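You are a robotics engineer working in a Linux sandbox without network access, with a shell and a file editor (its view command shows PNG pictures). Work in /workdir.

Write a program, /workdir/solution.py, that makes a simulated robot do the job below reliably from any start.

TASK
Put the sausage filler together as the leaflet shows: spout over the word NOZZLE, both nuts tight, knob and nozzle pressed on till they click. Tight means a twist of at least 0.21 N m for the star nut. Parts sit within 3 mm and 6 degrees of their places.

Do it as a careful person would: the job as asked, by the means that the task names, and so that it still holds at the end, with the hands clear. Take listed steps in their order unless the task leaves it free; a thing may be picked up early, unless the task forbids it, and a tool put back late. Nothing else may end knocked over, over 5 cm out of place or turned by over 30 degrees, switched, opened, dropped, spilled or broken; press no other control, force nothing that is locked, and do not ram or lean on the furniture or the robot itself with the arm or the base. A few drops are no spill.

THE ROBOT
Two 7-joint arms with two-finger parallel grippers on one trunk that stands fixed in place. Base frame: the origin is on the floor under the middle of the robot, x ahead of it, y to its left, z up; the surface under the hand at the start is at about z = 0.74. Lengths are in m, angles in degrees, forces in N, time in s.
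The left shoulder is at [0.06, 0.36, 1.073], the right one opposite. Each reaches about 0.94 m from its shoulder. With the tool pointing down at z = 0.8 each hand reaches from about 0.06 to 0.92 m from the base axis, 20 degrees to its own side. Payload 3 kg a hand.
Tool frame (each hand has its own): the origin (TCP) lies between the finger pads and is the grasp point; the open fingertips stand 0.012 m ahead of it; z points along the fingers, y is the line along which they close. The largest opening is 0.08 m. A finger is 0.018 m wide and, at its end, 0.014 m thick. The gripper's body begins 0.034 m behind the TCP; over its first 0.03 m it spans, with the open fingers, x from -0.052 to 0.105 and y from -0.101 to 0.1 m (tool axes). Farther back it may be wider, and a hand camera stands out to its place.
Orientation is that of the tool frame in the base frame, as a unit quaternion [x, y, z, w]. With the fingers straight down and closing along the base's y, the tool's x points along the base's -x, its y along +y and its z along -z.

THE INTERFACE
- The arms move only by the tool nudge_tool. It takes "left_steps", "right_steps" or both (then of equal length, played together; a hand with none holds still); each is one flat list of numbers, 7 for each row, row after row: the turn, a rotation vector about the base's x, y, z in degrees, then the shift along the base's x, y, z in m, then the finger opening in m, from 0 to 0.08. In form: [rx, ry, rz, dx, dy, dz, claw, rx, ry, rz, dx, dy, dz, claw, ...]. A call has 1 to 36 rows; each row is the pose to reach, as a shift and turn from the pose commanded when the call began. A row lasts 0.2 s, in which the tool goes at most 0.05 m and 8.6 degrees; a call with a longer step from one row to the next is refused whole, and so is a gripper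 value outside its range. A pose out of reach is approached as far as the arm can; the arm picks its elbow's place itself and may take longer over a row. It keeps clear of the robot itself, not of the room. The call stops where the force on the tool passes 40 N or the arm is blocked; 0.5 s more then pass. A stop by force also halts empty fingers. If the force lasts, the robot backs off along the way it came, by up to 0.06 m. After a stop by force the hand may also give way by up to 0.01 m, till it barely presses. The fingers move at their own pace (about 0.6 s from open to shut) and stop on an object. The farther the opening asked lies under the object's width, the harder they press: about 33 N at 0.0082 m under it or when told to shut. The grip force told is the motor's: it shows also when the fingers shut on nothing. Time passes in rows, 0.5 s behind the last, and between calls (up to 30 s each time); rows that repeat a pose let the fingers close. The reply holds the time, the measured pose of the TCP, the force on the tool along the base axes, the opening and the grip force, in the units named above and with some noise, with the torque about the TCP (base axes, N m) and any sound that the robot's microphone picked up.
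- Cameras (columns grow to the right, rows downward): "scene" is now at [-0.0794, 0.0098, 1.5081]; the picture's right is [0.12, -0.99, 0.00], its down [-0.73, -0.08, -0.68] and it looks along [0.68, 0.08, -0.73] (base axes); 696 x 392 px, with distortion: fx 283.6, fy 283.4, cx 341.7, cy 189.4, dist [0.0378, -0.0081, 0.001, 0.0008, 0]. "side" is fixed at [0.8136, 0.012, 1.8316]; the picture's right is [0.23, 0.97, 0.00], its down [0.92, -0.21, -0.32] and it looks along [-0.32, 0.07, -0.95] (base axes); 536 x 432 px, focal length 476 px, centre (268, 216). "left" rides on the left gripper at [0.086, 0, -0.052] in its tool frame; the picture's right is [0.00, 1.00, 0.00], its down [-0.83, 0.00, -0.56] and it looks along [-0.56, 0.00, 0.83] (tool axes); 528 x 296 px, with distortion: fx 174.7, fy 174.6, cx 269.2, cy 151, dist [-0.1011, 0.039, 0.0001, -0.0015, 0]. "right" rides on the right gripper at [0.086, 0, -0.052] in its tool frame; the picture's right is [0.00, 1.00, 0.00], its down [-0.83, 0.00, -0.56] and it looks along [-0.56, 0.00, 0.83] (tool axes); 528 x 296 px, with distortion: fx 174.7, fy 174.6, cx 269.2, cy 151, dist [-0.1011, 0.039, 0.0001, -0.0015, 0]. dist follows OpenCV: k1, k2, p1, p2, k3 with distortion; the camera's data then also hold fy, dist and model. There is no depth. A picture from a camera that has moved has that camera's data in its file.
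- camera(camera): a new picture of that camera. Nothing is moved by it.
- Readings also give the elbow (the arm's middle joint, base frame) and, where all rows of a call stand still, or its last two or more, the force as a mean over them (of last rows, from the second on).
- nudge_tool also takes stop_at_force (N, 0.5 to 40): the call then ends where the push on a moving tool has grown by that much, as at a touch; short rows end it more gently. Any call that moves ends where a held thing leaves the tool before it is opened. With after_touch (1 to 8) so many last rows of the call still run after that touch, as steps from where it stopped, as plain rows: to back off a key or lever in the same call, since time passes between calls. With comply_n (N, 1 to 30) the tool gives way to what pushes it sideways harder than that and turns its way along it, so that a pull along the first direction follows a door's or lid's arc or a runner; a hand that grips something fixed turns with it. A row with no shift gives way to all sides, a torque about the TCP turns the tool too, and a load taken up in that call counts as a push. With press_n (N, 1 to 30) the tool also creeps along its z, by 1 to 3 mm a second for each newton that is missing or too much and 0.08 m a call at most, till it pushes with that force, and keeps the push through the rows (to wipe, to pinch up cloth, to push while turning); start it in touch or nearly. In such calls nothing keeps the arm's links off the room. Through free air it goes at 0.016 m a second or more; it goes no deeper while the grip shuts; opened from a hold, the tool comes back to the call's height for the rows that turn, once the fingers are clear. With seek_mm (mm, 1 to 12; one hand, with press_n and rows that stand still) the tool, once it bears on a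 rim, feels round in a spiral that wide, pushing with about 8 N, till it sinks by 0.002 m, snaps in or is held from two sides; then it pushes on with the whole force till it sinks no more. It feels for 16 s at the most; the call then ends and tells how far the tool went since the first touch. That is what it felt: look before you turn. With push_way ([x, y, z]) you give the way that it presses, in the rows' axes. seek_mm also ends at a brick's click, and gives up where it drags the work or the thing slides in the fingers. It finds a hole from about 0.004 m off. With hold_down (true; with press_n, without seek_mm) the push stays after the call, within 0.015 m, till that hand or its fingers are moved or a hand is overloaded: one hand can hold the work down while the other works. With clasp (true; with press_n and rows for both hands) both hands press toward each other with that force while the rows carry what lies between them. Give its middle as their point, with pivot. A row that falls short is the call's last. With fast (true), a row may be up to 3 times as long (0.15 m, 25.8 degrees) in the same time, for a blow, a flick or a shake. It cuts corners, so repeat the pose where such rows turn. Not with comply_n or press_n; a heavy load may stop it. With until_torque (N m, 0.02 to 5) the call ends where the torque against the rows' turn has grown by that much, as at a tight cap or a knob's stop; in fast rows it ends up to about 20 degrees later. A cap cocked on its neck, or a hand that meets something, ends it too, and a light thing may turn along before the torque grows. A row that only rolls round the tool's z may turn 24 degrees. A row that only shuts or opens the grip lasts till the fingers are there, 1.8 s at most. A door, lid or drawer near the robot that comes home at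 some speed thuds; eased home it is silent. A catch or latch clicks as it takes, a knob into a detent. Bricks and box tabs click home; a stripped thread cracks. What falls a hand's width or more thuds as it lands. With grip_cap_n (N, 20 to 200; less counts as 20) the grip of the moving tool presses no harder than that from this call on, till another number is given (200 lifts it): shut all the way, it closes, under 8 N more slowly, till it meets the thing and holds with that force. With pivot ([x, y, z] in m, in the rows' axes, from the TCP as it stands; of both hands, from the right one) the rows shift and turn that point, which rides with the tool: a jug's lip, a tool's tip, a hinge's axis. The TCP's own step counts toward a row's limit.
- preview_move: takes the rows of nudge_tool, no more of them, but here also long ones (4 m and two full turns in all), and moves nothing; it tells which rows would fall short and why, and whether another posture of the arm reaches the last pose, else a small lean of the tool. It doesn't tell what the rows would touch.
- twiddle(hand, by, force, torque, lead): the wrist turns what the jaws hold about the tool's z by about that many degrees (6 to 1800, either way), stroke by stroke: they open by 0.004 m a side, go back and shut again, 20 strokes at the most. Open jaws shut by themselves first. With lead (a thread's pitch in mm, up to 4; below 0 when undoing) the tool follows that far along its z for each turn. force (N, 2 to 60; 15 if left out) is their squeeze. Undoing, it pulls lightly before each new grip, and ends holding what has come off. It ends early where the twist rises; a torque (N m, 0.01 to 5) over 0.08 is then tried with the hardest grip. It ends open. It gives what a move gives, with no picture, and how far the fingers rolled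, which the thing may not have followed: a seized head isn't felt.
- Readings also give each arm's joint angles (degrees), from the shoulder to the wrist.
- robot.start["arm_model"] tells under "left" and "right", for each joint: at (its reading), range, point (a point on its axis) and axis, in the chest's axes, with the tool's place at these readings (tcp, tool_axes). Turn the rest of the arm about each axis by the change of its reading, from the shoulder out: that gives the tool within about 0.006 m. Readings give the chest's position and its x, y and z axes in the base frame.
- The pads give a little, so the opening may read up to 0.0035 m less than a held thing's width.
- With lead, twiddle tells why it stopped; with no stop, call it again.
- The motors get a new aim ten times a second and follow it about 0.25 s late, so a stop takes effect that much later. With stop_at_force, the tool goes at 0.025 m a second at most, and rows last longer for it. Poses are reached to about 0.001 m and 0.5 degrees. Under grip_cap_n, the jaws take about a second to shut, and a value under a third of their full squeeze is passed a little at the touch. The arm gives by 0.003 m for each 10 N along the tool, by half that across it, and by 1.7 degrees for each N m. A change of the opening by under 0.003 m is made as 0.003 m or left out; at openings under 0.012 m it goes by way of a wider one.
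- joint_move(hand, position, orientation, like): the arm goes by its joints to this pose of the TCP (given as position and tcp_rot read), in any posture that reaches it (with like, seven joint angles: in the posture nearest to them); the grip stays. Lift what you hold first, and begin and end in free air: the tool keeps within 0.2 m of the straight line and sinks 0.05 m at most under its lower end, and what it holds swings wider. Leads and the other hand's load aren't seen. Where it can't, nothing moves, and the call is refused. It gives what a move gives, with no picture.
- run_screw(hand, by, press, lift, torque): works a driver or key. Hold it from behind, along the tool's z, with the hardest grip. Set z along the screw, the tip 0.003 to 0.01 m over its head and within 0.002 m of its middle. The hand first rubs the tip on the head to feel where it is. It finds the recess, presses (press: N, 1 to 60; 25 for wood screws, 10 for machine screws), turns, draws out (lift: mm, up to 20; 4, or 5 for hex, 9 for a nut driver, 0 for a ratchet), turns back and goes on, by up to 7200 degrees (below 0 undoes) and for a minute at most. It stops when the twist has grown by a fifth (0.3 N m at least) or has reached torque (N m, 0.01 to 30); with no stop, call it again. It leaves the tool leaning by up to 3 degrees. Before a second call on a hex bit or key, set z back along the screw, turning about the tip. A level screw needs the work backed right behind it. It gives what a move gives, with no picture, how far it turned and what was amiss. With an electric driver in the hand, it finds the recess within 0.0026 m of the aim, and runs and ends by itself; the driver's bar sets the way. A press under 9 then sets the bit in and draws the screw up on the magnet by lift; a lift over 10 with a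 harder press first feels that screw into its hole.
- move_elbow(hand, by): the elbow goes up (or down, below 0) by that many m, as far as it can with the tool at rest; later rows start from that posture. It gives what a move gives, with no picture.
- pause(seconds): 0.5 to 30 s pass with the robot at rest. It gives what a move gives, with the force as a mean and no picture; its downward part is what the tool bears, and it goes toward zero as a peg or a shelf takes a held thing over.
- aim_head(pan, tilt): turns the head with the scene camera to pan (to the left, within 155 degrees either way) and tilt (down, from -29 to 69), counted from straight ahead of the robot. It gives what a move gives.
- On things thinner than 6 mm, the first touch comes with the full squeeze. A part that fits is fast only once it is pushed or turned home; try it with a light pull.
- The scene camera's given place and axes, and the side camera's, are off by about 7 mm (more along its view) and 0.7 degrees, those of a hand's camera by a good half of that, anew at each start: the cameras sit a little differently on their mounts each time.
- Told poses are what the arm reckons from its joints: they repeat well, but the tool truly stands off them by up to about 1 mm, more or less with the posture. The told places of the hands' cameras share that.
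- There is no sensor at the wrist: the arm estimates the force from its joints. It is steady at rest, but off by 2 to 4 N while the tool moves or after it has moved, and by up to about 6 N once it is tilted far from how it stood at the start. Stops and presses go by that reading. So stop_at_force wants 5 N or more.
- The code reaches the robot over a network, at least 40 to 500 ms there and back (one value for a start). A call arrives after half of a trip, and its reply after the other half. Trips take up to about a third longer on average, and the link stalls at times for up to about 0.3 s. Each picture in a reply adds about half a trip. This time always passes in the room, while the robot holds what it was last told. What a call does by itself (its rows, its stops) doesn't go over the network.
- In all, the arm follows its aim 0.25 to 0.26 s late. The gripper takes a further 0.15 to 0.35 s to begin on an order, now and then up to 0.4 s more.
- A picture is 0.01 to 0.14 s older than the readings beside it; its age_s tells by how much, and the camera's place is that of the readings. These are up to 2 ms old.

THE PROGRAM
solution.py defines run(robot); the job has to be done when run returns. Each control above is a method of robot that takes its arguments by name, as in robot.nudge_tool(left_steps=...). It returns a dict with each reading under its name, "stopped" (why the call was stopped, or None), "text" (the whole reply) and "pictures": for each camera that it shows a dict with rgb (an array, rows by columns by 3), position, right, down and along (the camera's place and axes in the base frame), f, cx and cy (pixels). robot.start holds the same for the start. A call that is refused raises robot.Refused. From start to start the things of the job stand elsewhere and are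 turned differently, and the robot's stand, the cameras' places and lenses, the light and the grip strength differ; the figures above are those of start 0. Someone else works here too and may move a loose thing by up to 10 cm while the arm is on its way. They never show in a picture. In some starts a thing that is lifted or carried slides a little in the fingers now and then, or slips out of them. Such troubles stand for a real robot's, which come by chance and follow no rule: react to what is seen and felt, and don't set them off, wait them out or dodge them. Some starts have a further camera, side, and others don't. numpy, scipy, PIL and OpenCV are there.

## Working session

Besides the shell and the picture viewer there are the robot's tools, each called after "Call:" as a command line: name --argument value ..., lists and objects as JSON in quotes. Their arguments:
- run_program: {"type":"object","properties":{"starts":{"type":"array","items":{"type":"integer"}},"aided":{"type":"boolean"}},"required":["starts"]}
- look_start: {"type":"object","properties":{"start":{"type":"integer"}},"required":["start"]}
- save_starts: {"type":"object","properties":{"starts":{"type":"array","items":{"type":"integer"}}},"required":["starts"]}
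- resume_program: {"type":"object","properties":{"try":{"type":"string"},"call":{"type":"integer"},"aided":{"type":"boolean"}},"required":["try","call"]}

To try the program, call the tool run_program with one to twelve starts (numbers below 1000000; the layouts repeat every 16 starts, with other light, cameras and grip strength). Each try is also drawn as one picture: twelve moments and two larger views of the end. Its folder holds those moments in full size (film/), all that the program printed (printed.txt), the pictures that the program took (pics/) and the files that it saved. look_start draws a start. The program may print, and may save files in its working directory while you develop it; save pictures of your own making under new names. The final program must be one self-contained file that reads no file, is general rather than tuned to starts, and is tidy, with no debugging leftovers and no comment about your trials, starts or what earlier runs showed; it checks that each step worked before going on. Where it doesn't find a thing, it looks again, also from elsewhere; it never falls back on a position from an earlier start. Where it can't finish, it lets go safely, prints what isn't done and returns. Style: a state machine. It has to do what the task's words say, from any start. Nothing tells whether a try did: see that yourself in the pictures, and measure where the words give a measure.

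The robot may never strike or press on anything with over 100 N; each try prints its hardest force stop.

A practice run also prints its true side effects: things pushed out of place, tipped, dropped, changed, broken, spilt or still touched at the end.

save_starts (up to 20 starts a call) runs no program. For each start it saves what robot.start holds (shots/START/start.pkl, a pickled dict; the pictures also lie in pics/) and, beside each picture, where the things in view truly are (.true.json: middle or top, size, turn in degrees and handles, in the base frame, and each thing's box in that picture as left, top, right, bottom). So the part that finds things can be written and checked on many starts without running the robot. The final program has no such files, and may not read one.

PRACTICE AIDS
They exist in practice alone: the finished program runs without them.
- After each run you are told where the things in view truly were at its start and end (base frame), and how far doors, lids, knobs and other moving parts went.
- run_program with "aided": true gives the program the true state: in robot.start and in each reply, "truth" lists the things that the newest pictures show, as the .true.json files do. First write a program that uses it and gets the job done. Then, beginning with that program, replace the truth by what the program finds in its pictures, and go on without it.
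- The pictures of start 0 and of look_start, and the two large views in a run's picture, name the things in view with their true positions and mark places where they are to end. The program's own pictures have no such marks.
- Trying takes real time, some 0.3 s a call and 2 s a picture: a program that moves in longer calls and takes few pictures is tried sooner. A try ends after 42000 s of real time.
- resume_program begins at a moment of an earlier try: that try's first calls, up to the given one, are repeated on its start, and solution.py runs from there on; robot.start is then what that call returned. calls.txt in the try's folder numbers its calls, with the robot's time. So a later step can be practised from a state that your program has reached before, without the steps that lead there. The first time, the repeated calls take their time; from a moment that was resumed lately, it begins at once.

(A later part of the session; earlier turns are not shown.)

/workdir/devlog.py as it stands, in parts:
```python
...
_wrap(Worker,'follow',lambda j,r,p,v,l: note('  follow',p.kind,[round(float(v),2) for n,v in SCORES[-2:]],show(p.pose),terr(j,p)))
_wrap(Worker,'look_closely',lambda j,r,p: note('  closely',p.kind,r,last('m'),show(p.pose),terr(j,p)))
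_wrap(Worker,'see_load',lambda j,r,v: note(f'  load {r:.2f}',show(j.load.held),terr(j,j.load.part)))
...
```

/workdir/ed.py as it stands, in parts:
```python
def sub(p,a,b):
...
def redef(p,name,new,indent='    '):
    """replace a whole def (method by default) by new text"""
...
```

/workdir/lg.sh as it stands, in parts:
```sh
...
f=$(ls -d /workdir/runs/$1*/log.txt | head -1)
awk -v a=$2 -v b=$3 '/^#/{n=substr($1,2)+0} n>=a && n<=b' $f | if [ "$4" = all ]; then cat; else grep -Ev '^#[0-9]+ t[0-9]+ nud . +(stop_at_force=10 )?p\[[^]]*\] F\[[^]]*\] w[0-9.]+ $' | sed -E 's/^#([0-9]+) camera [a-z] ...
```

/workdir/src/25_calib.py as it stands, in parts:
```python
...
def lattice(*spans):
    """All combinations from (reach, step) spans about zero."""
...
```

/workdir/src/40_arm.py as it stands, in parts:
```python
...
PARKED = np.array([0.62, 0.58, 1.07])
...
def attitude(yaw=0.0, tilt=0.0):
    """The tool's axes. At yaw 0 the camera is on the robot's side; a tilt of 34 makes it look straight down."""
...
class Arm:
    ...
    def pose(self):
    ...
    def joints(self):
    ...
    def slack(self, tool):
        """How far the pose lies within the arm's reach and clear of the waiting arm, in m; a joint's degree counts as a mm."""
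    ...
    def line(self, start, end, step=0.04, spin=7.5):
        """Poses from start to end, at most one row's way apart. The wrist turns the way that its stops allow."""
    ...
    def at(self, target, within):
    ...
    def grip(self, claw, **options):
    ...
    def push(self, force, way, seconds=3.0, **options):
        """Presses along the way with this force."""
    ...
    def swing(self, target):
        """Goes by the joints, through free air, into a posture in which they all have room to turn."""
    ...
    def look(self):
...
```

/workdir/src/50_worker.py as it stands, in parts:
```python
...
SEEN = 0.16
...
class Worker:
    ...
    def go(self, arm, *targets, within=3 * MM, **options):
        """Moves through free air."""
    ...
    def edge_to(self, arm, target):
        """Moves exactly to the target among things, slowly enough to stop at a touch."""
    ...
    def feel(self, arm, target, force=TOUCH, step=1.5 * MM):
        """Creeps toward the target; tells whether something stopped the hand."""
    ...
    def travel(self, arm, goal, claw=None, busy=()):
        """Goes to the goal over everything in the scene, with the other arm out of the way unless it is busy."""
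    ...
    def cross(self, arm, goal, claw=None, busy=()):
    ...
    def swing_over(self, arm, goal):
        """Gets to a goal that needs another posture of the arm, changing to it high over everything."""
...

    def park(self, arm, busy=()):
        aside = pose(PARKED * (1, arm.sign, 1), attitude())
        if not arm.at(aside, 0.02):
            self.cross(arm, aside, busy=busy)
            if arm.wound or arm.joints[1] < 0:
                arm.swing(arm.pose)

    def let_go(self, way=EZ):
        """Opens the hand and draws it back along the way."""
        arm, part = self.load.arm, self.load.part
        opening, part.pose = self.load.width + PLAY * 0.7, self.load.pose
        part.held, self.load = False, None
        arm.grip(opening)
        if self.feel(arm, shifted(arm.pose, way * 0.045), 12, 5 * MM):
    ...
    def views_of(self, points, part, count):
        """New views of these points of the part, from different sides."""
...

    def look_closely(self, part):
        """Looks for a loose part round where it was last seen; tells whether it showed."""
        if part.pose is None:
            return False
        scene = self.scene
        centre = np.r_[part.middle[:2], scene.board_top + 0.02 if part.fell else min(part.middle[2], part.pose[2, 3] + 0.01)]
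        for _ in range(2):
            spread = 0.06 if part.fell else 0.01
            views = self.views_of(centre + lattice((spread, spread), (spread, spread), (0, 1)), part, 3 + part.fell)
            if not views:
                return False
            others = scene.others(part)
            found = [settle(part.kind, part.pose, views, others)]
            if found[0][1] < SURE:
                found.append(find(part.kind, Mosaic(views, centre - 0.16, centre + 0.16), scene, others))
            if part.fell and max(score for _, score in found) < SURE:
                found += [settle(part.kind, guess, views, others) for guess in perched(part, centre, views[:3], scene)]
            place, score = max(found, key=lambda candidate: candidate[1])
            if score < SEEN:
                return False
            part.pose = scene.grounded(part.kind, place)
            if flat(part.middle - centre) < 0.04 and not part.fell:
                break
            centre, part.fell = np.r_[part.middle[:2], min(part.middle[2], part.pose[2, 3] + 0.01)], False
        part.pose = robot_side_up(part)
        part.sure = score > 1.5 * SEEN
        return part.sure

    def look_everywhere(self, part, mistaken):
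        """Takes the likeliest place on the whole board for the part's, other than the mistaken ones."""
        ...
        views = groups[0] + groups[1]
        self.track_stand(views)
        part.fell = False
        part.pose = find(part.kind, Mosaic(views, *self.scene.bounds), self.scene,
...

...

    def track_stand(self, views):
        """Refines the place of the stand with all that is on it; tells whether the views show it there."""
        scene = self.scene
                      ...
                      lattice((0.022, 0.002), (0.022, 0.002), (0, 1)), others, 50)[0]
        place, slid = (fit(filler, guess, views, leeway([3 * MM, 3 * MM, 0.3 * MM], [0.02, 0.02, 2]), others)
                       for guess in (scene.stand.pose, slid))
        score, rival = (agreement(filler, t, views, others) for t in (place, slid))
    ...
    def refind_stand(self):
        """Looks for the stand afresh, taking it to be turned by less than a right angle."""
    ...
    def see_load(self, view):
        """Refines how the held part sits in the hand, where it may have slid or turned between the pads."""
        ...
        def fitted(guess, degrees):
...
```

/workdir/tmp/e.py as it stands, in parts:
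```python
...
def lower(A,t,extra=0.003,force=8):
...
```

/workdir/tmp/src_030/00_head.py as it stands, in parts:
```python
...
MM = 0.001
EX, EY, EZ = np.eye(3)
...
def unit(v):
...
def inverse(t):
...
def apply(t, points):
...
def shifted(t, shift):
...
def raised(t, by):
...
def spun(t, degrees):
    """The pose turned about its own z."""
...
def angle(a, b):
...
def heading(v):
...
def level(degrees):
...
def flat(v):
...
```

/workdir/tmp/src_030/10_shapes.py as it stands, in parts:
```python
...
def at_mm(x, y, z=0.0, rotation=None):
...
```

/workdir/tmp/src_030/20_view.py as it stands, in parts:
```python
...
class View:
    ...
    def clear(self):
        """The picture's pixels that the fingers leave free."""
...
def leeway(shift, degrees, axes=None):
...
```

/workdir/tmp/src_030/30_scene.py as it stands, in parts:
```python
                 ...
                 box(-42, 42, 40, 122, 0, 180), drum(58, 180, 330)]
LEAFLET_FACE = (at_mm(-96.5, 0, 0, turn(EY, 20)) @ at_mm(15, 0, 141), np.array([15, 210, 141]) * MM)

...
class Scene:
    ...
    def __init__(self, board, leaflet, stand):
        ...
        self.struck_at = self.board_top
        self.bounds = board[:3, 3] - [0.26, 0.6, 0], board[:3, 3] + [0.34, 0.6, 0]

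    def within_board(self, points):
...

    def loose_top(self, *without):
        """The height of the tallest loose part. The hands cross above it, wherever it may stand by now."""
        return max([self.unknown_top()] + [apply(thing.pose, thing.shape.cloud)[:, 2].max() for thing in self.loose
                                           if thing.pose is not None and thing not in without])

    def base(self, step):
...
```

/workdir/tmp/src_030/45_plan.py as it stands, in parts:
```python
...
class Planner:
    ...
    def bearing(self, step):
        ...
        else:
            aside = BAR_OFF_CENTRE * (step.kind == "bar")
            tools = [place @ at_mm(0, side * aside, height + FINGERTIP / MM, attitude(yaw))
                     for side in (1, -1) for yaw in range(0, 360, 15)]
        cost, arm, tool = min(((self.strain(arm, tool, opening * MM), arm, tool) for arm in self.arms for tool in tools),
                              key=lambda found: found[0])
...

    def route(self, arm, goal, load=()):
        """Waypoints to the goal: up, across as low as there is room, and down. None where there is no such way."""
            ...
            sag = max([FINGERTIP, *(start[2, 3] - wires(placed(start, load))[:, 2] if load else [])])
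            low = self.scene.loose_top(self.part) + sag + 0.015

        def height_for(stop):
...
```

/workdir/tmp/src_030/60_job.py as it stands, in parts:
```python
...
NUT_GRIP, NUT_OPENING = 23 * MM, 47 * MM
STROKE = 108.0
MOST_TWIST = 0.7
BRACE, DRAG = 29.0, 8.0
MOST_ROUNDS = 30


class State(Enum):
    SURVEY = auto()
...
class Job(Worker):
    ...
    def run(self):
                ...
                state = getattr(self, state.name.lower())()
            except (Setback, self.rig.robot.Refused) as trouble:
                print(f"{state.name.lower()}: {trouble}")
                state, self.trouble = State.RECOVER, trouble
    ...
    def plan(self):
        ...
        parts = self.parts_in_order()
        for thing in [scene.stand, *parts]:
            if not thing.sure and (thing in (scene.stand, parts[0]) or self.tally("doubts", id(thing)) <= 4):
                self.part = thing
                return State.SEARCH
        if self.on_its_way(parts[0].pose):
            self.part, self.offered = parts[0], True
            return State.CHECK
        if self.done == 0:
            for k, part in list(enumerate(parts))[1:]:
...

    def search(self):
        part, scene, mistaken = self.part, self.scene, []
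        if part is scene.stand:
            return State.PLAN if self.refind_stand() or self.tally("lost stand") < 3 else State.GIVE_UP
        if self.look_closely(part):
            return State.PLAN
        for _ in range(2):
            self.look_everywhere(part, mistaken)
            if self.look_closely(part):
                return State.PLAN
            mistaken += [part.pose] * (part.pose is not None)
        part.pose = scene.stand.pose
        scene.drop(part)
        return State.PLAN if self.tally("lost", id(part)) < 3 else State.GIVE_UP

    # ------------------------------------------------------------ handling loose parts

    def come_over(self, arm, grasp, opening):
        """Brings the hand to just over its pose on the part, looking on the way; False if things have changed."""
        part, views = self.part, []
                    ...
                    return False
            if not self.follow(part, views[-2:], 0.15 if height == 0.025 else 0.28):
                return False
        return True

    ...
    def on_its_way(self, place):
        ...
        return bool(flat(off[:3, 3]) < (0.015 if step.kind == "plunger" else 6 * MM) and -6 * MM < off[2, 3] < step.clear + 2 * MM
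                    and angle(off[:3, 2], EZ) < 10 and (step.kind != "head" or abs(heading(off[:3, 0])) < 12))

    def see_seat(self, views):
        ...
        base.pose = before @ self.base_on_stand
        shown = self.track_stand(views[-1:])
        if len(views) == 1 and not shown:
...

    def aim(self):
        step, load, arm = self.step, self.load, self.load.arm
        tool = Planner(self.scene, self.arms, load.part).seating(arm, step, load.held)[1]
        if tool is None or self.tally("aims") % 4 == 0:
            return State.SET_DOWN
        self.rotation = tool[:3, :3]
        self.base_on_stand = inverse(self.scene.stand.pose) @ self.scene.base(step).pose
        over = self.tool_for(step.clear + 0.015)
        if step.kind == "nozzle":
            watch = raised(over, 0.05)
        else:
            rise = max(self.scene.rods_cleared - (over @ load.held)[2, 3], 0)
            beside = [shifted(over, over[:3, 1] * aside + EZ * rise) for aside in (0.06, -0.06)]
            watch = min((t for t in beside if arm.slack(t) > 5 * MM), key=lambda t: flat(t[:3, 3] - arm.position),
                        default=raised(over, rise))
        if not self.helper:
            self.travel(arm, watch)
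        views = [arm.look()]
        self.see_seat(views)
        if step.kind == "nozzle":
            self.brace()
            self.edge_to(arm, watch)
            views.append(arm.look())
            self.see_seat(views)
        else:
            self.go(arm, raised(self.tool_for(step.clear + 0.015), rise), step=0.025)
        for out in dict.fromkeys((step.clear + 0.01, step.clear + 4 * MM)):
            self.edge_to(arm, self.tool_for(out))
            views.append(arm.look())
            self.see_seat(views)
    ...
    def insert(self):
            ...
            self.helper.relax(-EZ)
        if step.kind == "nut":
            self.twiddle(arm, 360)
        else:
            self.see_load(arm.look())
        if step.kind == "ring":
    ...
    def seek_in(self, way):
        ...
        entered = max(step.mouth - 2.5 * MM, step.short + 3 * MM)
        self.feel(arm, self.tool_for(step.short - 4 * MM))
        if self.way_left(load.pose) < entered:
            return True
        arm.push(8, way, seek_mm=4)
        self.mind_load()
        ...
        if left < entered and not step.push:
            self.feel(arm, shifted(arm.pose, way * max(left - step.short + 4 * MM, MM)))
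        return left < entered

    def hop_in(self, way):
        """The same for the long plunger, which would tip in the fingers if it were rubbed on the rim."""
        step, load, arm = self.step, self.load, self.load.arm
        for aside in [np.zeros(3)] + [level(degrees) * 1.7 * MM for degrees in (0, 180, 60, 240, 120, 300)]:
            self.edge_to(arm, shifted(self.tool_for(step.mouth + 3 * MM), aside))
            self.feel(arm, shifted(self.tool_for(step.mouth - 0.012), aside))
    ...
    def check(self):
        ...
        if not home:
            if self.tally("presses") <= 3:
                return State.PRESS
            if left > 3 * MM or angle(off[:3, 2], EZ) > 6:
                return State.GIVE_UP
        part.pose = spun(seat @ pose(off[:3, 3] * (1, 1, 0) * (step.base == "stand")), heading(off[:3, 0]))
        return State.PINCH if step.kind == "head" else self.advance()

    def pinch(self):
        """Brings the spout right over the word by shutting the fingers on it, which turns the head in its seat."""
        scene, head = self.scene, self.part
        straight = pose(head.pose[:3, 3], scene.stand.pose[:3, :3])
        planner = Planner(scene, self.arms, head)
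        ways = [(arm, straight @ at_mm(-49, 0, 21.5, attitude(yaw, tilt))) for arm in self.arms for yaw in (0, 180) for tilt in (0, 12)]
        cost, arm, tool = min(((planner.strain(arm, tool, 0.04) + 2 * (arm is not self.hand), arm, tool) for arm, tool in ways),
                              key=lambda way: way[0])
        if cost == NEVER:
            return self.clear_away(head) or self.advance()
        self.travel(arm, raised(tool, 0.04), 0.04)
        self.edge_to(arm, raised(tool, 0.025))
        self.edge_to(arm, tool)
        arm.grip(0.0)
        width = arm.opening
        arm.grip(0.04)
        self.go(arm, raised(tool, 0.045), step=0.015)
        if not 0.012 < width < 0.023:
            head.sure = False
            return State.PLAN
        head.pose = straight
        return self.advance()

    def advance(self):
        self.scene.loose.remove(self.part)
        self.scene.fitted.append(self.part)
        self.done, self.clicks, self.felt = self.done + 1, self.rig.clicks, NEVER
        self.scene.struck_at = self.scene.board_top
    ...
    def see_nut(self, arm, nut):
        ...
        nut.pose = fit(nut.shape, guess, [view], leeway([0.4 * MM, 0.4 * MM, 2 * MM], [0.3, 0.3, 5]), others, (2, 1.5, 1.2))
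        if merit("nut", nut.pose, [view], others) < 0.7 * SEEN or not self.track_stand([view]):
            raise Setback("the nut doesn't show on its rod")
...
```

View /workdir/runs/030_start18/film.png

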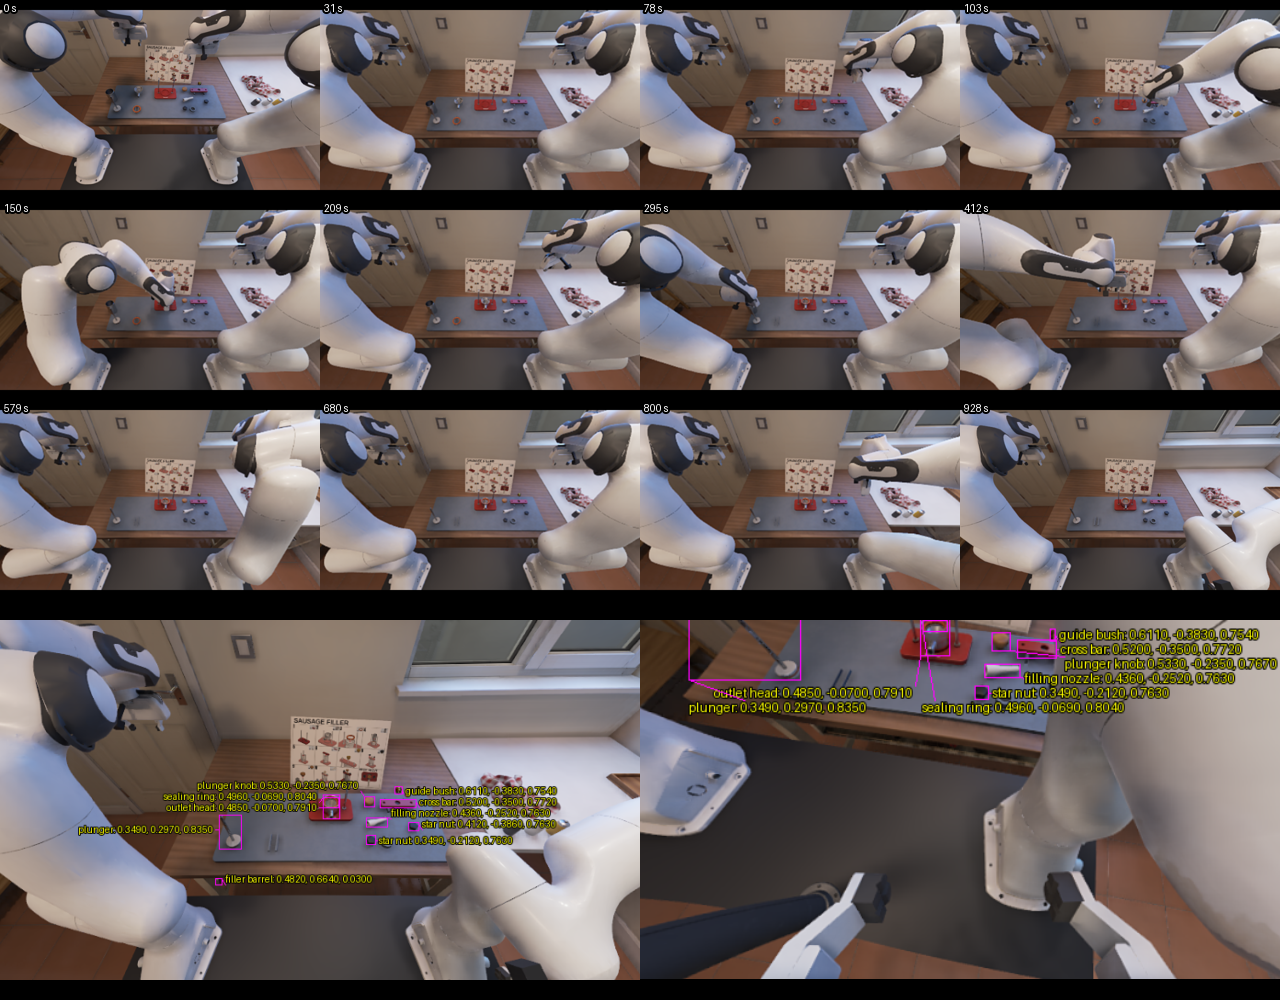

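```bash
cd /workdir && export OMP_NUM_THREADS=1 && python3 sm.py 030_start24; n=$(grep "== INSERT step1" -A1 runs/030_start24/log.txt | grep -o '^#[0-9]*' | head -1 | tr -d '#'); ./lg.sh 030_start24 $((n-20)) $((n+30)) | cut -c1-200; grep -E "^  base|^== AIM" runs/030_start24/log.txt | cut -c1-100 | awk '/AIM/{print; getline; print}'
```

```text
030_start24 SEARCH:barrel SEARCH:bar SEARCH:nozzle | 0:head/l room50 L(0.32 z-0.2 yaw1.4) PINCH | 1:ring/l room32 <thud> !!the ring slipped out of the fingers RECOVER SEARCH:ring | 1:barrel/l/relay room50 SET_DOWN SEARCH:barrel | 1:ring/r/relay room2 lean31 SET_DOWN SEARCH:ring | 1:ring/r room25 !!the ring slipped out of the fingers RECOVER L(0.27 z7.3) | 2:barrel/l room50 FORCE#261 L(0.26 z-0.3) | 3:plunger/l room50 lean15 !!the plunger slipped out of the fingers RECOVER SEARCH:plunger | 3:plunger/l room50 lean15 L(0.38 z1.9) | 4:bar/r room44 L(0.20 z-0.2) | 5:bush/l room42 L(0.30 z1.2) | 6:nut/r room50 seek L(0.35 z6.1) SCREW | 7:nut/r room50 L(0.31 z6.7) SCREW | 8:knob/r room14 <snap> L(0.31 z0.3) | 9:nozzle/r room5 lean31 seek <snap> L(0.34 z0.9) REVIEW L(0.39 z-0.3) L(0.37 z-0.2) L(0.33 z-0.2) L(0.41 z0.3)
[62] follow ring [0.68, 0.68] [463.2 -250.1 752.4] yaw25.1 
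#220 t370 nud r p[447.4 -229.5 827.1] F[-2.0, -0.5, 0.8] w0.0257 
[63] follow ring [0.61, 0.61] [463.1 -250.1 752.4] yaw26.3 
#222 t371 nud r p[446.5 -229.6 791.9] F[-1.8, -1.3, 1.8] w0.0257 
[64] follow ring [0.56, 0.57] [463. -250. 752.4] yaw28.0 
#224 t373 nud r sf=10 p[445.8 -230.1 792.3] F[-1.5, -0.4, 2.3] w0.0257 
#225 t374 nud r sf=10 p[445.8 -229.8 792.3] F[-1.6, 0.0, 1.5] w0.0257 
#226 t377 nud r sf=7.0 p[446. -231.5 768.] F[-2.1, -0.8, 2.0] w0.0257 
#227 t379 nud r p[446.1 -231.5 768.1] F[-2.0, -0.8, 1.9] w0.007 
#228 t382 nud r sf=11 p[445.7 -231.4 807.4] F[-1.9, 0.9, 0.5] w0.007 
[65] load 0.58 [-0.9 -26.1 15.9] ax[0.004 0.004 -1.] yaw-165.2 
== AIM step1 ring
#231 t386 nud r p[460.8 29.9 984.2] F[-1.2, -1.0, 1.0] w0.007 
[66] load 0.49 [-0.9 -26.1 16.] ax[0.008 0.006 -1.] yaw-165.2 
 stand True [0.45, 0.45] [544. 28.9 752.7] yaw0.5 
 stand True [0.45, 0.45] [543.9 28.8 752.7] yaw0.6 
 base [544.1 28.6 768.7] yaw2.1
#233 t388 nud r p[519.6 28.8 983.8] F[-2.3, 0.2, -0.5] w0.007 
#234 t395 nud r sf=10 p[519.1 28.6 842.8] F[0.2, 0.7, 0.3] w0.007 
[67] load 0.54 [-1.1 -26.2 16.2] ax[0.008 0.003 -1.] yaw-165.3 
 stand True [0.36, 0.36] [544. 29.7 752.7] yaw-0.0 
 stand True [0.39, 0.39] [543.9 29.7 752.7] yaw0.1 
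 base [544.2 29.3 768.7] yaw1.6
#236 t396 nud r sf=10 p[518.7 29. 836.5] F[0.1, -0.3, 0.1] w0.007 
#237 t397 nud r sf=10 p[518.7 29. 836.6] F[-1.0, -0.4, 0.6] w0.007 
[68] load 0.55 [-1. -26.3 16.3] ax[0.001 -0.001 -1.] yaw-165.2 
 stand True [0.37, 0.37] [544.1 29.9 752.7] yaw0.1 
 stand True [0.39, 0.39] [544. 29.8 752.6] yaw-0.0 
 base [544.4 29.4 768.6] yaw1.5
== INSERT step1 ring
#239 t399 nud r sf=10 p[519.4 29.2 836.3] F[-1.9, -0.3, 0.2] w0.007 
#240 t400 nud r sf=10 p[518.4 28.9 835.3] F[-1.1, 0.3, 0.1] w0.007 
#241 t402 nud r sf=7.0 p[519.2 29.4 827.] F[-3.3, -0.7, 3.7] w0.0 the held thing left the tool; the commanded pose is now the measured one
!! SETBACK the ring slipped out of the fingers
== RECOVER step1 ring
#242 t405 nud r sf=15 p[518.8 29.2 872.1] F[-1.4, 0.1, -0.3] w0.0 
== CHECK step1 ring
[69]
#245 t411 nud r p[620.5 -579.6 1070.2] F[-1.6, 0.8, -0.1] w0.0 
#247 t415 nud l p[543.2 1.1 974.4] F[1.5, -1.0, -0.1] w0.0799 
[70]
#250 t420 nud l p[498.2 30. 972.4] F[1.8, -0.7, -0.1] w0.0799 
[71] stand True [0.44, 0.44] [544.4 29.6 752.6] yaw-0.1 
 locate ring 0.27 off [-1.1 0.1 7.3] ax[0.013 0.008 1.] yaw-0.0 3
 check PLAN 
== PLAN step2 after call 251
== PICK step2 barrel left direct=True cost4.0 room50 lean0 w60
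#253 t424 nud l p[525.1 211.2 950.1] F[0.1, 0.2, -0.1] w0.0799 
[72] follow barrel [0.52, 0.52] [525. 209.9 752.4] yaw16.5 
#255 t425 nud l p[524.9 210.8 910.2] F[1.7, -0.4, 0.8] w0.0799 
[73] follow barrel [0.56, 0.56] [525. 209.8 752.4] yaw15.1 
#257 t427 nud l p[524.6 210.3 875.] F[0.6, -0.2, 0.0] w0.0799 
[74] follow barrel [0.53, 0.53] [525.1 209.6 752.4] yaw16.6 
#259 t428 nud l sf=10 p[524.7 210.3 875.2] F[1.5, 0.0, -0.4] w0.0799 
#260 t431 nud l sf=7.0 p[524.6 210.7 850.8] F[1.1, 0.1, 0.9] w0.0799 
#261 t432 nud l p[524.4 210.6 851.] F[0.3, 0.0, 1.0] w0.059 the force on the tool passed its limit at 40 N ; the commanded pose is now the measured one
#262 t435 nud l sf=11 p[524.6 210.3 891.1] F[-0.2, 0.7, -3.2] w0.059 
[75] load 0.64 [0.1 0.2 99.] ax[-0.014 -0.002 -1.] yaw119.9 
== AIM step2 barrel
#265 t439 nud l p[595.8 61.2 1065.7] F[0.5, 0.0, -2.4] w0.0588 
[76] load 0.61 [0. 0.3 99.] ax[-0.014 -0.004 -1.] yaw119.5 
 stand True [0.54, 0.54] [544.8 29.6 752.6] yaw-0.3 
 stand True [0.54, 0.54] [544.8 29.6 752.5] yaw-0.3 
 base [545.1 29. 768.5] yaw1.1
#267 t441 nud l p[544.8 31.2 1066.2] F[0.9, -0.5, -2.2] w0.0588 
#268 t448 nud l sf=10 p[543.7 30.4 924.2] F[0.3, -1.2, -1.7] w0.0588 
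#269 t449 nud l sf=10 p[544.8 31.2 923.4] F[0.4, -0.4, -2.4] w0.0588 
== AIM step0 head
  base [544.9  29.  752.3] ax[-0.  0.  1.] yaw0.2
== AIM step1 ring
== AIM step1 ring
== AIM step2 barrel
  base [545.1  29.  768.5] ax[ 0. -0.  1.] yaw1.1
== AIM step3 plunger
  base [545.4  29.  807.1] ax[ 0. -0.  1.] yaw0.8
== AIM step4 bar
  base [543.8  30.6 752.3] ax[0. 0. 1.] yaw-0.8
== AIM step5 bush
  base [545.8  27.9 806.5] ax[-0. -0.  1.] yaw1.1
== AIM step6 nut
  base [544.3  32.4 751.6] ax[0. 0. 1.] yaw-0.4
== AIM step7 nut
  base [543.4  30.3 751.9] ax[0. 0. 1.] yaw-0.3
== AIM step8 knob
  base [544.6  29.7 806.6] ax[0. 0. 1.] yaw1.5
== AIM step9 nozzle
  base [545.   29.  768.3] ax[0. 0. 1.] yaw1.5
```

```bash
cd /workdir && grep -E "follow bush|closely bush" runs/030_start27/log.txt | head -8 | cut -c1-120; grep -E "follow ring|closely ring" runs/030_start21/log.txt | sed -n 4,16p | cut -c1-120; grep -E "follow nut|closely nut" runs/030_start21/log.txt | sed -n 1,12p | cut -c1-120; echo; n=$(grep "== SHOVE" -A1 runs/030_start20/log.txt | grep -o '^#[0-9]*' | head -1 | tr -d '#'); ./lg.sh 030_start20 $((n-2)) $((n+70)) | grep -E "SHOVE|closely|press_n|sf=7" | cut -c1-200
```

```text
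  follow bush [0.45, 0.44] [ 259.  -274.   737.2] ax[-0.  0.  1.] yaw-0.4 
  follow bush [0.38, 0.41] [ 257.7 -273.9  737.2] ax[-0.  0.  1.] yaw-0.5 
  follow bush [0.19, 0.35] [ 257.7 -273.9  737.2] ax[-0.  0.  1.] yaw-0.5 
  closely bush True 0.5 [ 260.7 -272.7  737.2] ax[-0. -0.  1.] yaw-1.1 
  follow bush [0.44, 0.44] [ 259.  -274.   737.2] ax[-0. -0.  1.] yaw-0.9 
  follow bush [0.36, 0.43] [ 258.  -273.8  737.2] ax[-0. -0.  1.] yaw-0.7 
  follow bush [0.22, 0.32] [ 258.  -273.8  737.2] ax[-0. -0.  1.] yaw-0.7 
  closely bush True 0.5 [ 260.5 -272.9  737.2] ax[-0. -0.  1.] yaw-0.7 
  closely ring True 0.45 [393.6 156.8 756. ] ax[-0.  0.  1.] yaw5.1 
  follow ring [0.7, 0.7] [394.7 156.7 756. ] ax[-0. -0.  1.] yaw4.8 
  follow ring [0.26, 0.42] [394.7 156.7 756. ] ax[-0. -0.  1.] yaw4.8 
  closely ring True 0.45 [393.5 156.7 756. ] ax[0. 0. 1.] yaw3.7 
  follow ring [0.7, 0.7] [394.7 156.6 756. ] ax[0. 0. 1.] yaw3.3 
  follow ring [0.33, 0.44] [394.7 156.6 756. ] ax[0. 0. 1.] yaw3.3 
  closely ring True 0.45 [393.6 156.8 756. ] ax[-0. -0.  1.] yaw4.8 
  follow ring [0.7, 0.7] [394.7 156.7 756. ] ax[-0. -0.  1.] yaw4.3 
  follow ring [0.31, 0.44] [394.7 156.7 756. ] ax[-0. -0.  1.] yaw4.3 
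  closely ring True 0.45 [393.5 156.7 756. ] ax[-0.  0.  1.] yaw6.6 
  follow ring [0.7, 0.7] [394.8 156.7 756. ] ax[-0. -0.  1.] yaw6.2 
  follow ring [0.26, 0.43] [394.8 156.7 756. ] ax[-0. -0.  1.] yaw6.2 
  closely ring True 0.45 [393.5 156.9 756. ] ax[-0. -0.  1.] yaw10.9 
  closely nut False 0.08 [ 320.2 -319.1  741.6] ax[-0.461  0.662  0.591] yaw-37.1 
  closely nut True 0.35 [ 327.4 -192.9  752.7] ax[ 0.061 -0.539  0.84 ] yaw81.7 
  follow nut [0.47, 0.5] [ 328.6 -200.   748. ] ax[-0. -0.  1.] yaw7.5 
  follow nut [0.41, 0.52] [ 328.6 -200.   748. ] ax[-0. -0.  1.] yaw7.5 
  closely nut True 0.41 [ 328.  -200.6  748. ] ax[ 0. -0.  1.] yaw6.0 
  follow nut [0.46, 0.51] [ 328.7 -200.2  748. ] ax[ 0. -0.  1.] yaw6.5 
  follow nut [0.37, 0.52] [ 328.7 -200.2  748. ] ax[ 0. -0.  1.] yaw6.5 
  closely nut True 0.37 [ 328.3 -200.8  748. ] ax[ 0. -0.  1.] yaw5.4 
  follow nut [0.56, 0.56] [ 328.2 -199.6  748. ] ax[ 0. -0.  1.] yaw4.3 
  follow nut [0.49, 0.5] [ 328.2 -199.4  748. ] ax[0. 0. 1.] yaw1.7 
  follow nut [0.41, 0.46] [ 328.3 -198.3  748. ] ax[-0.  0.  1.] yaw3.1 
  follow nut [0.03, 0.08] [ 327.4 -192.9  752.7] ax[ 0.061 -0.539  0.84 ] yaw81.7 

[24] closely nozzle True 0.46 [786.7 -107.7 752.8] ax[-0.161 0.982 -0.096] yaw99.3 
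== SHOVE step0 nozzle
#84 t169 nud r sf=7.0 p[767.7 -101.5 767.2] F[-1.6, 1.2, 2.5] w0.045 TOUCH
#85 t175 nud r press_n=8.0 p[772.2 -157.1 766.2] F[-4.0, 4.3, 10.2] w0.0456 
[30] closely nozzle True 0.04 [793.9 -126.3 752.8] ax[-0.269 0.958 -0.096] yaw105.7 
== SHOVE step0 nozzle
[35] closely nozzle True 0.49 [794. -126.7 752.8] ax[-0.27 0.958 -0.096] yaw105.7 
== SHOVE step0 nozzle
[40] closely nozzle True 0.51 [793.9 -126.8 752.8] ax[-0.269 0.958 -0.096] yaw105.7 
#144 t303 nud l sf=7.0 p[626.5 199.3 798.] F[-3.1, 0.3, 2.1] w0.0242 
```

```bash
cd /workdir && for k in 16 19 23 26; do echo == $k; awk '/== SCREW step7/,/== PLAN step8/' runs/030_start$k/log.txt | grep -E "until_torque|nut gap|Mz.*G[1-9]" | sed -E 's/p\[[^]]*\] F\[[^]]*\]//; s/stopped in row//' | tail -22 | cut -c1-150 | tr '\n' '~' | sed -E 's/~ +nut gap/ gap/g; s/#[0-9]+ t[0-9]+ nud//g; s/ +/ /g' | tr '~' '\n'; done
```

```text
== 16
 nut gap 7.2 spin 56 gap 6.4 spin 57 gap 3.6 spin 55 gap 1.6 spin 54 gap 0.4 spin 60 gap 1.8 spin 24 gap 0.2 spin 25
 l w0.0307 Mz-0.17 G30.0 
 l until_torque=0.7 w0.03 Mz0.17 G30.2 gap -0.2 spin 18 gap 0.3 spin 58 gap 0.3 spin 59
 l w0.0304 Mz-0.06 G29.4 
 l until_torque=0.7 w0.0302 Mz-0.03 G29.6 14 (left hand): the torque grew by the amount asked; the commanded pose is now the measured o gap 1.0 spin 61
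== 19
 nut gap -0.9 spin 43 gap 1.8 spin 10 gap 0.4 spin 10
 l w0.0308 Mz0.07 G29.2 
 l until_torque=0.7 w0.03 Mz0.03 G28.7 gap 1.0 spin 53
 l w0.03 Mz-0.02 G29.0 
 l until_torque=0.7 w0.03 Mz0.1 G28.7 gap 0.8 spin 18
 l w0.03 Mz-0.01 G29.5 
 l until_torque=0.7 w0.03 Mz0.32 G28.9 gap 0.7 spin 59 gap 0.6 spin 42 gap 0.3 spin 43
 l w0.031 Mz0.14 G28.9 
 l until_torque=0.7 w0.0311 Mz0.16 G28.6 gap -0.0 spin 42 gap -0.0 spin 55 gap 0.3 spin 55
 l w0.03 Mz-0.03 G28.7 
 l until_torque=0.7 w0.03 Mz-0.2 G29.0 3 (left hand): the torque grew by the amount asked; the commanded pose is now the measured one gap -0.3 spin 42
== 23
 nut gap -0.3 spin 56 gap 2.1 spin 42 gap 1.5 spin 43
 l w0.0311 Mz-0.03 G43.5 
 l until_torque=0.7 w0.0307 Mz0.03 G44.0 gap 0.4 spin 6
 l w0.0311 Mz-0.12 G43.6 
 l until_torque=0.7 w0.03 Mz-0.17 G39.8 gap 1.1 spin 53
 l w0.03 Mz-0.11 G43.9 
 l until_torque=0.7 w0.03 Mz0.28 G44.0 gap 0.6 spin 20 gap 1.2 spin 54 gap -0.2 spin 54
 l w0.03 Mz0.12 G44.1 
 l until_torque=0.7 w0.03 Mz-0.1 G43.9 2 (left hand): the torque grew by the amount asked; the commanded pose is now the measured one gap 0.2 spin 55 gap 1.5 spin 21 gap 0.9 spin 21
 l w0.03 Mz0.09 G44.2 
 l until_torque=0.7 w0.03 Mz-0.2 G43.2 8 (left hand): the torque grew by the amount asked; the commanded pose is now the measured one gap -0.1 spin 59
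== 26
 nut gap -1.1 spin 56 gap 0.6 spin 39 gap 0.9 spin 40
 l w0.031 Mz-0.11 G34.0 
 l until_torque=0.7 w0.031 Mz-0.23 G34.2 gap -1.6 spin 3
 l w0.0313 Mz-0.13 G33.8 
 l until_torque=0.7 w0.0313 Mz-0.1 G33.6 gap -0.9 spin 37
 l w0.031 Mz-0.2 G34.4 
 l until_torque=0.7 w0.031 Mz-0.09 G34.3 gap -0.3 spin 0 gap 0.8 spin 55 gap -0.8 spin 57
 l w0.0301 Mz-0.24 G34.0 
 l until_torque=0.7 w0.0301 Mz-0.37 G34.0 17 (left hand): the torque grew by the amount asked; the commanded pose is now the measured gap -1.1 spin 40 gap 0.3 spin 2 gap -0.0 spin 2
 l w0.031 Mz-0.22 G34.0 
 l until_torque=0.7 w0.0301 Mz-0.28 G30.0 16 (left hand): the torque grew by the amount asked; the commanded pose is now the measured gap -1.3 spin 12
```

```bash
cd /workdir && export OMP_NUM_THREADS=1 && python3 - <<'E'
from ed import *
# bounds of the search
sub('30',"        self.bounds = board[:3, 3] - [0.26, 0.6, 0], board[:3, 3] + [0.34, 0.6, 0]\n",
"        self.bounds = np.array([TABLE_EDGE, board[1, 3] - 0.6]), board[:2, 3] + [0.34, 0.6]\n")
sub('30',"LEAFLET_FACE =","# Nearer than this there is no table, only the robot itself.\nTABLE_EDGE = 0.22\nLEAFLET_FACE =")
sub('30','''    def loose_top(self, *without):
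        """The height of the tallest loose part. The hands cross above it, wherever it may stand by now."""
        return max([self.unknown_top()] + [apply(thing.pose, thing.shape.cloud)[:, 2].max() for thing in self.loose
                                           if thing.pose is not None and thing not in without])
''','''    def loose_top(self):
        """The height of the tallest loose part. An empty hand crosses above it, wherever it may stand by now."""
        return max([self.unknown_top()] + [apply(thing.pose, thing.shape.cloud)[:, 2].max() for thing in self.loose
                                           if thing.pose is not None])
''')
sub('45',"            low = self.scene.loose_top(self.part) + sag + 0.015\n","            low = (self.scene.unknown_top() if load else self.scene.loose_top()) + sag + 0.015\n")
sub('45','''            aside = BAR_OFF_CENTRE * (step.kind == "bar")
            tools = [place @ at_mm(0, side * aside, height + FINGERTIP / MM, attitude(yaw))
                     for side in (1, -1) for yaw in range(0, 360, 15)]
''','''            aside = BAR_OFF_CENTRE * (step.kind == "bar")
            tools = [place @ at_mm(0, side * aside, height + FINGERTIP / MM, attitude(yaw))
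                     for side in (1, -1) if side * aside * place[2, 1] > -1 for yaw in range(0, 360, 15)]
''')
sub('45','''    def route(self, arm, goal, load=()):''','''    def lookout(self, arm, over, held):
        """The lowest pose beside the one over the seat from which the loaded hand can come straight across."""
        def free(tool):
            boxes = arm.boxes(tool, arm.opening) + placed(tool, [load_box(self.part, held)])
            return arm.slack(tool) > 5 * MM and self.room(boxes)[0] > 8 * MM

        highest = max(self.scene.rods_cleared - (over @ held)[2, 3], 0)
        for rise in [*np.arange(0, highest, 0.015), highest]:
            above = raised(over, rise)
            beside = [shifted(above, unit(over[:3, 1] * (1, 1, 0)) * aside) for aside in (0.06, -0.06)]
            beside = [tool for tool in beside if all(map(free, [tool, *arm.line(tool, above, 0.016)]))]
            if beside:
                return min(beside, key=lambda tool: flat(tool[:3, 3] - arm.position))
        return above

    def route(self, arm, goal, load=()):''')
redef('50','park','''
    def park(self, arm, busy=()):
        aside = pose(PARKED * (1, arm.sign, 1), attitude())
        if not arm.at(aside, 0.02):
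            try:
                self.cross(arm, aside, busy=busy)
            except OutOfReach:
                if busy or self.scene is None:
                    raise
                self.swing_over(arm, aside)
            if arm.wound or arm.joints[1] < 0:
                arm.swing(arm.pose)
''')
redef('50','look_closely','''
    def look_closely(self, part):
        """Looks for a loose part round where it was last seen; tells how well it showed."""
        scene, score = self.scene, 0.0
        for _ in range(0 if part.pose is None else 2):
            height = scene.board_top + 0.02 if part.fell else min(part.middle[2], part.pose[2, 3] + 0.01)
            centre, spread = np.r_[np.clip(part.middle[:2], *scene.bounds), height], 0.06 if part.fell else 0.01
            views = self.views_of(centre + lattice((spread, spread), (spread, spread), (0, 1)), part, 3 + part.fell)
            if not views:
                break
            others = scene.others(part)
            found = [settle(part.kind, part.pose, views, others)]
            if found[0][1] < SURE:
                mosaic = Mosaic(views, *np.clip([centre[:2] - 0.16, centre[:2] + 0.16], *scene.bounds))
                found.append(find(part.kind, mosaic, scene, others))
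            if part.fell and max(score for _, score in found) < SURE:
                found += [settle(part.kind, guess, views, others) for guess in perched(part, centre, views[:3], scene)]
            place, score = max(found, key=lambda candidate: candidate[1])
            if score < SEEN:
                break
            fell, part.fell, part.pose = part.fell, False, scene.grounded(part.kind, place)
            part.pose = robot_side_up(part)
            if flat(part.middle - centre) < 0.04 and not fell:
                break
        return score
''')
redef('50','follow','''
    def follow(self, part, views, least, wary):
        """Refines a loose part's place; tells whether the newest view still shows it there, at least so well.

        If wary, it must not show clearly better anywhere near either.
        """
        others = self.scene.others(part)
        prior = leeway([3 * MM, 3 * MM, 0.02 * MM], [0.02, 0.02, 5]) if part.square else leeway([3 * MM, 3 * MM, 0.7 * MM], 4)
        place = fit(part.shape, part.pose, views, prior, others)
        nearby = search(part.shape, [part.pose], views[-1:], lattice((0.02, 0.001), (0.02, 0.001), (0, 1)), others)[0]
        score, rival = (agreement(part.shape, t, views[-1:], others) for t in (place, fit(part.shape, nearby, views[-1:], prior, others)))
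        part.sure = score > (max(least, 0.8 * rival) if wary else 0.6 * least)
        if part.sure:
            part.pose = place
        return part.sure
''')
sub('50','''    def track_stand(self, views):
        """Refines the place of the stand with all that is on it; tells whether the views show it there."""''',
'''    def track_stand(self, views, all_round=True):
        """Refines the place of the stand with all that is on it; tells whether the views show it there.

        Views from only one side don't tell its turn finely, so that is kept unless the stand has slid.
        """''')
sub('50','''        place, slid = (fit(filler, guess, views, leeway([3 * MM, 3 * MM, 0.3 * MM], [0.02, 0.02, 2]), others)
                       for guess in (scene.stand.pose, slid))''','''        place, slid = (fit(filler, guess, views, leeway([3 * MM, 3 * MM, 0.1 * MM], [0.02, 0.02, degrees]), others)
                       for guess, degrees in ((scene.stand.pose, 2 if all_round else 0.1), (slid, 2)))''')
sub('60',"shown = self.track_stand(views[-1:])","shown = self.track_stand(views[-1:], False)")
sub('60',"        self.track_stand(views)\n        scene.stand.sure = True","        self.track_stand(views, False)\n        scene.stand.sure = True")
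sub('60',"not self.track_stand([view]):","not self.track_stand([view], False):")
sub('60','''            except (Setback, self.rig.robot.Refused) as trouble:
                print(f"{state.name.lower()}: {trouble}")''','''            except Exception as trouble:
                print(f"{state.name.lower()}: {trouble}")''')
sub('60','''            except (Setback, self.rig.robot.Refused) as trouble:
                print(f"give_up: {trouble}")''','''            except Exception as trouble:
                print(f"give_up: {trouble}")''')
sub('60','''        for thing in [scene.stand, *parts]:
            if not thing.sure and (thing in (scene.stand, parts[0]) or self.tally("doubts", id(thing)) <= 4):
                self.part = thing
                return State.SEARCH
        if self.on_its_way(parts[0].pose):
            self.part, self.offered = parts[0], True
            return State.CHECK
''','''        if scene.stand.sure and parts[0].pose is not None and self.on_its_way(parts[0].pose):
            self.part, self.offered = parts[0], True
            return State.CHECK
        for thing in [scene.stand, *parts]:
            if not thing.sure and (thing in (scene.stand, parts[0]) or self.tally("doubts", id(thing)) <= 4):
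                self.part = thing
                return State.SEARCH
''')
redef('60','search','''
    def search(self):
        """Looks for the part where it was, then all over the place; takes the best find if none is clear."""
        part, scene, finds = self.part, self.scene, []
        if part is scene.stand:
            return State.PLAN if self.refind_stand() or self.tally("lost stand") < 3 else State.GIVE_UP
        for widely in (False, True, True):
            if widely:
                self.look_everywhere(part, [place for _, place in finds[1:] if place is not None])
            finds.append((self.look_closely(part), part.pose))
            if finds[-1][0] > 1.5 * SEEN:
                break
        score, part.pose = max(finds, key=lambda found: found[0])
        part.sure = score > SEEN
        if not part.sure:
            part.pose = scene.stand.pose
            scene.drop(part)
        return State.PLAN if part.sure or self.tally("lost", id(part)) < 3 else State.GIVE_UP
''')
sub('60','''            if not self.follow(part, views[-2:], 0.15 if height == 0.025 else 0.28):
                return False
''','''            if not self.follow(part, views[-2:], 0.15 if height == 0.025 else 0.28, self.counts[self.done, "eluded", id(part)] < 3):
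                self.tally("eluded", id(part))
                return False
        self.counts[self.done, "eluded", id(part)] = 0
''')
sub('60','''                    and angle(off[:3, 2], EZ) < 10 and (step''','''                    and angle(off[:3, 2], EZ) < (14 if step.kind == "bar" else 10) and (step''')
redef('60','aim','''
    def aim(self):
        """Carries the part to just short of its seat, looking at both first from beside and then on the way down."""
        step, load, arm = self.step, self.load, self.load.arm
        planner = Planner(self.scene, self.arms, load.part)
        tool = planner.seating(arm, step, load.held)[1]
        if tool is None or self.tally("aims") % 4 == 0:
            return State.SET_DOWN
        self.rotation = tool[:3, :3]
        self.base_on_stand = inverse(self.scene.stand.pose) @ self.scene.base(step).pose
        over = self.tool_for(step.clear + 0.015)
        watch = raised(over, 0.05) if step.kind == "nozzle" else planner.lookout(arm, over, load.held)
        if not self.helper:
            self.travel(arm, watch)
        views = [arm.look()]
        self.see_seat(views)
        if step.kind == "nozzle":
            self.brace()
            self.edge_to(arm, watch)
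            views.append(arm.look())
            self.see_seat(views)
        else:
            self.go(arm, raised(self.tool_for(step.clear + 0.015), watch[2, 3] - over[2, 3]), step=5 * MM, stop_at_force=10)
        for out in (step.clear + 0.01, step.clear + 4 * MM):
            self.edge_to(arm, self.tool_for(out))
            views.append(arm.look())
            self.see_seat(views)
        return State.INSERT
''')
sub('60','''        self.feel(arm, self.tool_for(step.short - 4 * MM))
        if self.way_left(load.pose) < entered:
            return True
        arm.push(8, way, seek_mm=4)''','''        self.feel(arm, self.tool_for(step.short - 4 * MM))
        if self.way_left(load.pose) < entered:
            return step.kind != "bar" or self.lies_level()
        arm.push(8, way, seek_mm=4)''')
sub('60','''            self.feel(arm, shifted(arm.pose, way * max(left - step.short + 4 * MM, MM)))
        return left < entered
''','''            self.feel(arm, shifted(arm.pose, way * max(left - step.short + 4 * MM, MM)))
        return left < entered and (step.kind != "bar" or self.lies_level())

    def lies_level(self):
        """Whether the held bar is still level. It turns in the fingers if its far hole misses the rod."""
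        self.see_load(self.load.arm.look())
        return self.load.part.tilt < 4
''')
sub('60','''        if step.kind == "nut":
            self.twiddle(arm, 360)
        else:
''','''        if step.kind == "nut":
            self.twiddle(arm, 360)
        elif step.push:
''')
sub('60','''            if self.tally("presses") <= 3:
                return State.PRESS
            if left > 3 * MM or angle(off[:3, 2], EZ) > 6:
                return State.GIVE_UP
        part.pose = spun(seat @ pose(off[:3, 3] * (1, 1, 0) * (step.base == "stand")), heading(off[:3, 0]))
        return State.PINCH if step.kind == "head" else self.advance()
''','''            if self.tally("presses") % 4:
                return State.PRESS
            if left > 3 * MM or angle(off[:3, 2], EZ) > 6:
                self.choice = step.kind in LOOSE_FITS and self.best_plan(scene, step, part)
                self.offered, self.felt = False, NEVER
                return State.PICK if self.choice else State.GIVE_UP
        part.pose = spun(seat @ pose(off[:3, 3] * (1, 1, 0) * (step.base == "stand")), heading(off[:3, 0]))
        unsettled = self.done < 4 and self.counts[self.done, "setbacks"] + self.counts[self.done, "aims"] > 1
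        return State.PINCH if step.kind == "head" or unsettled else self.advance()
''')
sub('60','MOST_ROUNDS = 30\n','MOST_ROUNDS = 30\n# Parts that can be lifted out of their seats without taking another along.\nLOOSE_FITS = ("head", "ring", "barrel", "bar")\n')
redef('60','pinch','''
    def pinch(self):
        """Brings the spout right over the word by shutting the fingers on it, which turns the head in its seat."""
        scene, first = self.scene, self.step.kind == "head"
        head = self.part if first else scene.fitted[1]
        straight = pose(head.pose[:3, 3], scene.stand.pose[:3, :3])
        planner = Planner(scene, self.arms, head)
        ways = [(planner.strain(arm, tool, PINCH_OPENING) + 2 * (arm is not self.hand) + abs(tilt) / 15, arm, tool)
                for arm in self.arms for yaw, tilt in ((0, 0), (0, 12), (180, 0), (180, 12), (0, -45))
                for tool in [straight @ at_mm(-49, 0, 21.5, attitude(yaw, tilt))]]
        cost, arm, tool = min(ways, key=lambda way: way[0])
        if cost == NEVER:
            return first and self.clear_away(head) or self.advance()
        self.travel(arm, raised(tool, 0.04), PINCH_OPENING)
        self.edge_to(arm, raised(tool, 0.025))
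        self.edge_to(arm, tool)
        arm.grip(0.0)
        width = arm.opening
        arm.grip(PINCH_OPENING)
        self.go(arm, raised(tool, 0.045), step=0.015)
        if 0.012 < width < 0.023:
            head.pose = straight
        elif first:
            head.sure = False
            return State.PLAN
        return self.advance()
''')
sub('60','STROKE = 108.0\n','STROKE = 108.0\nPINCH_OPENING = 0.05\n')
E
grep -n "loose_top\|look_closely\|\.follow(" src/*.py devlog.py t3[56].py
```

```text
src/30_scene.py:138:    def loose_top(self):
src/45_plan.py:322:            low = (self.scene.unknown_top() if load else self.scene.loose_top()) + sag + 0.015
src/50_worker.py:235:    def look_closely(self, part):
src/60_job.py:150:            finds.append((self.look_closely(part), part.pose))
src/60_job.py:168:                self.travel(arm, raised(tool, max(self.scene.loose_top() + 0.03 - tool[2, 3], 0.1)), opening)
src/60_job.py:180:            if not self.follow(part, views[-2:], 0.15 if height == 0.025 else 0.28, self.counts[self.done, "eluded", id(part)] < 3):
devlog.py:66:_wrap(Worker,'look_closely',lambda j,r,p: note('  closely',p.kind,r,last('m'),show(p.pose),terr(j,p)))
```

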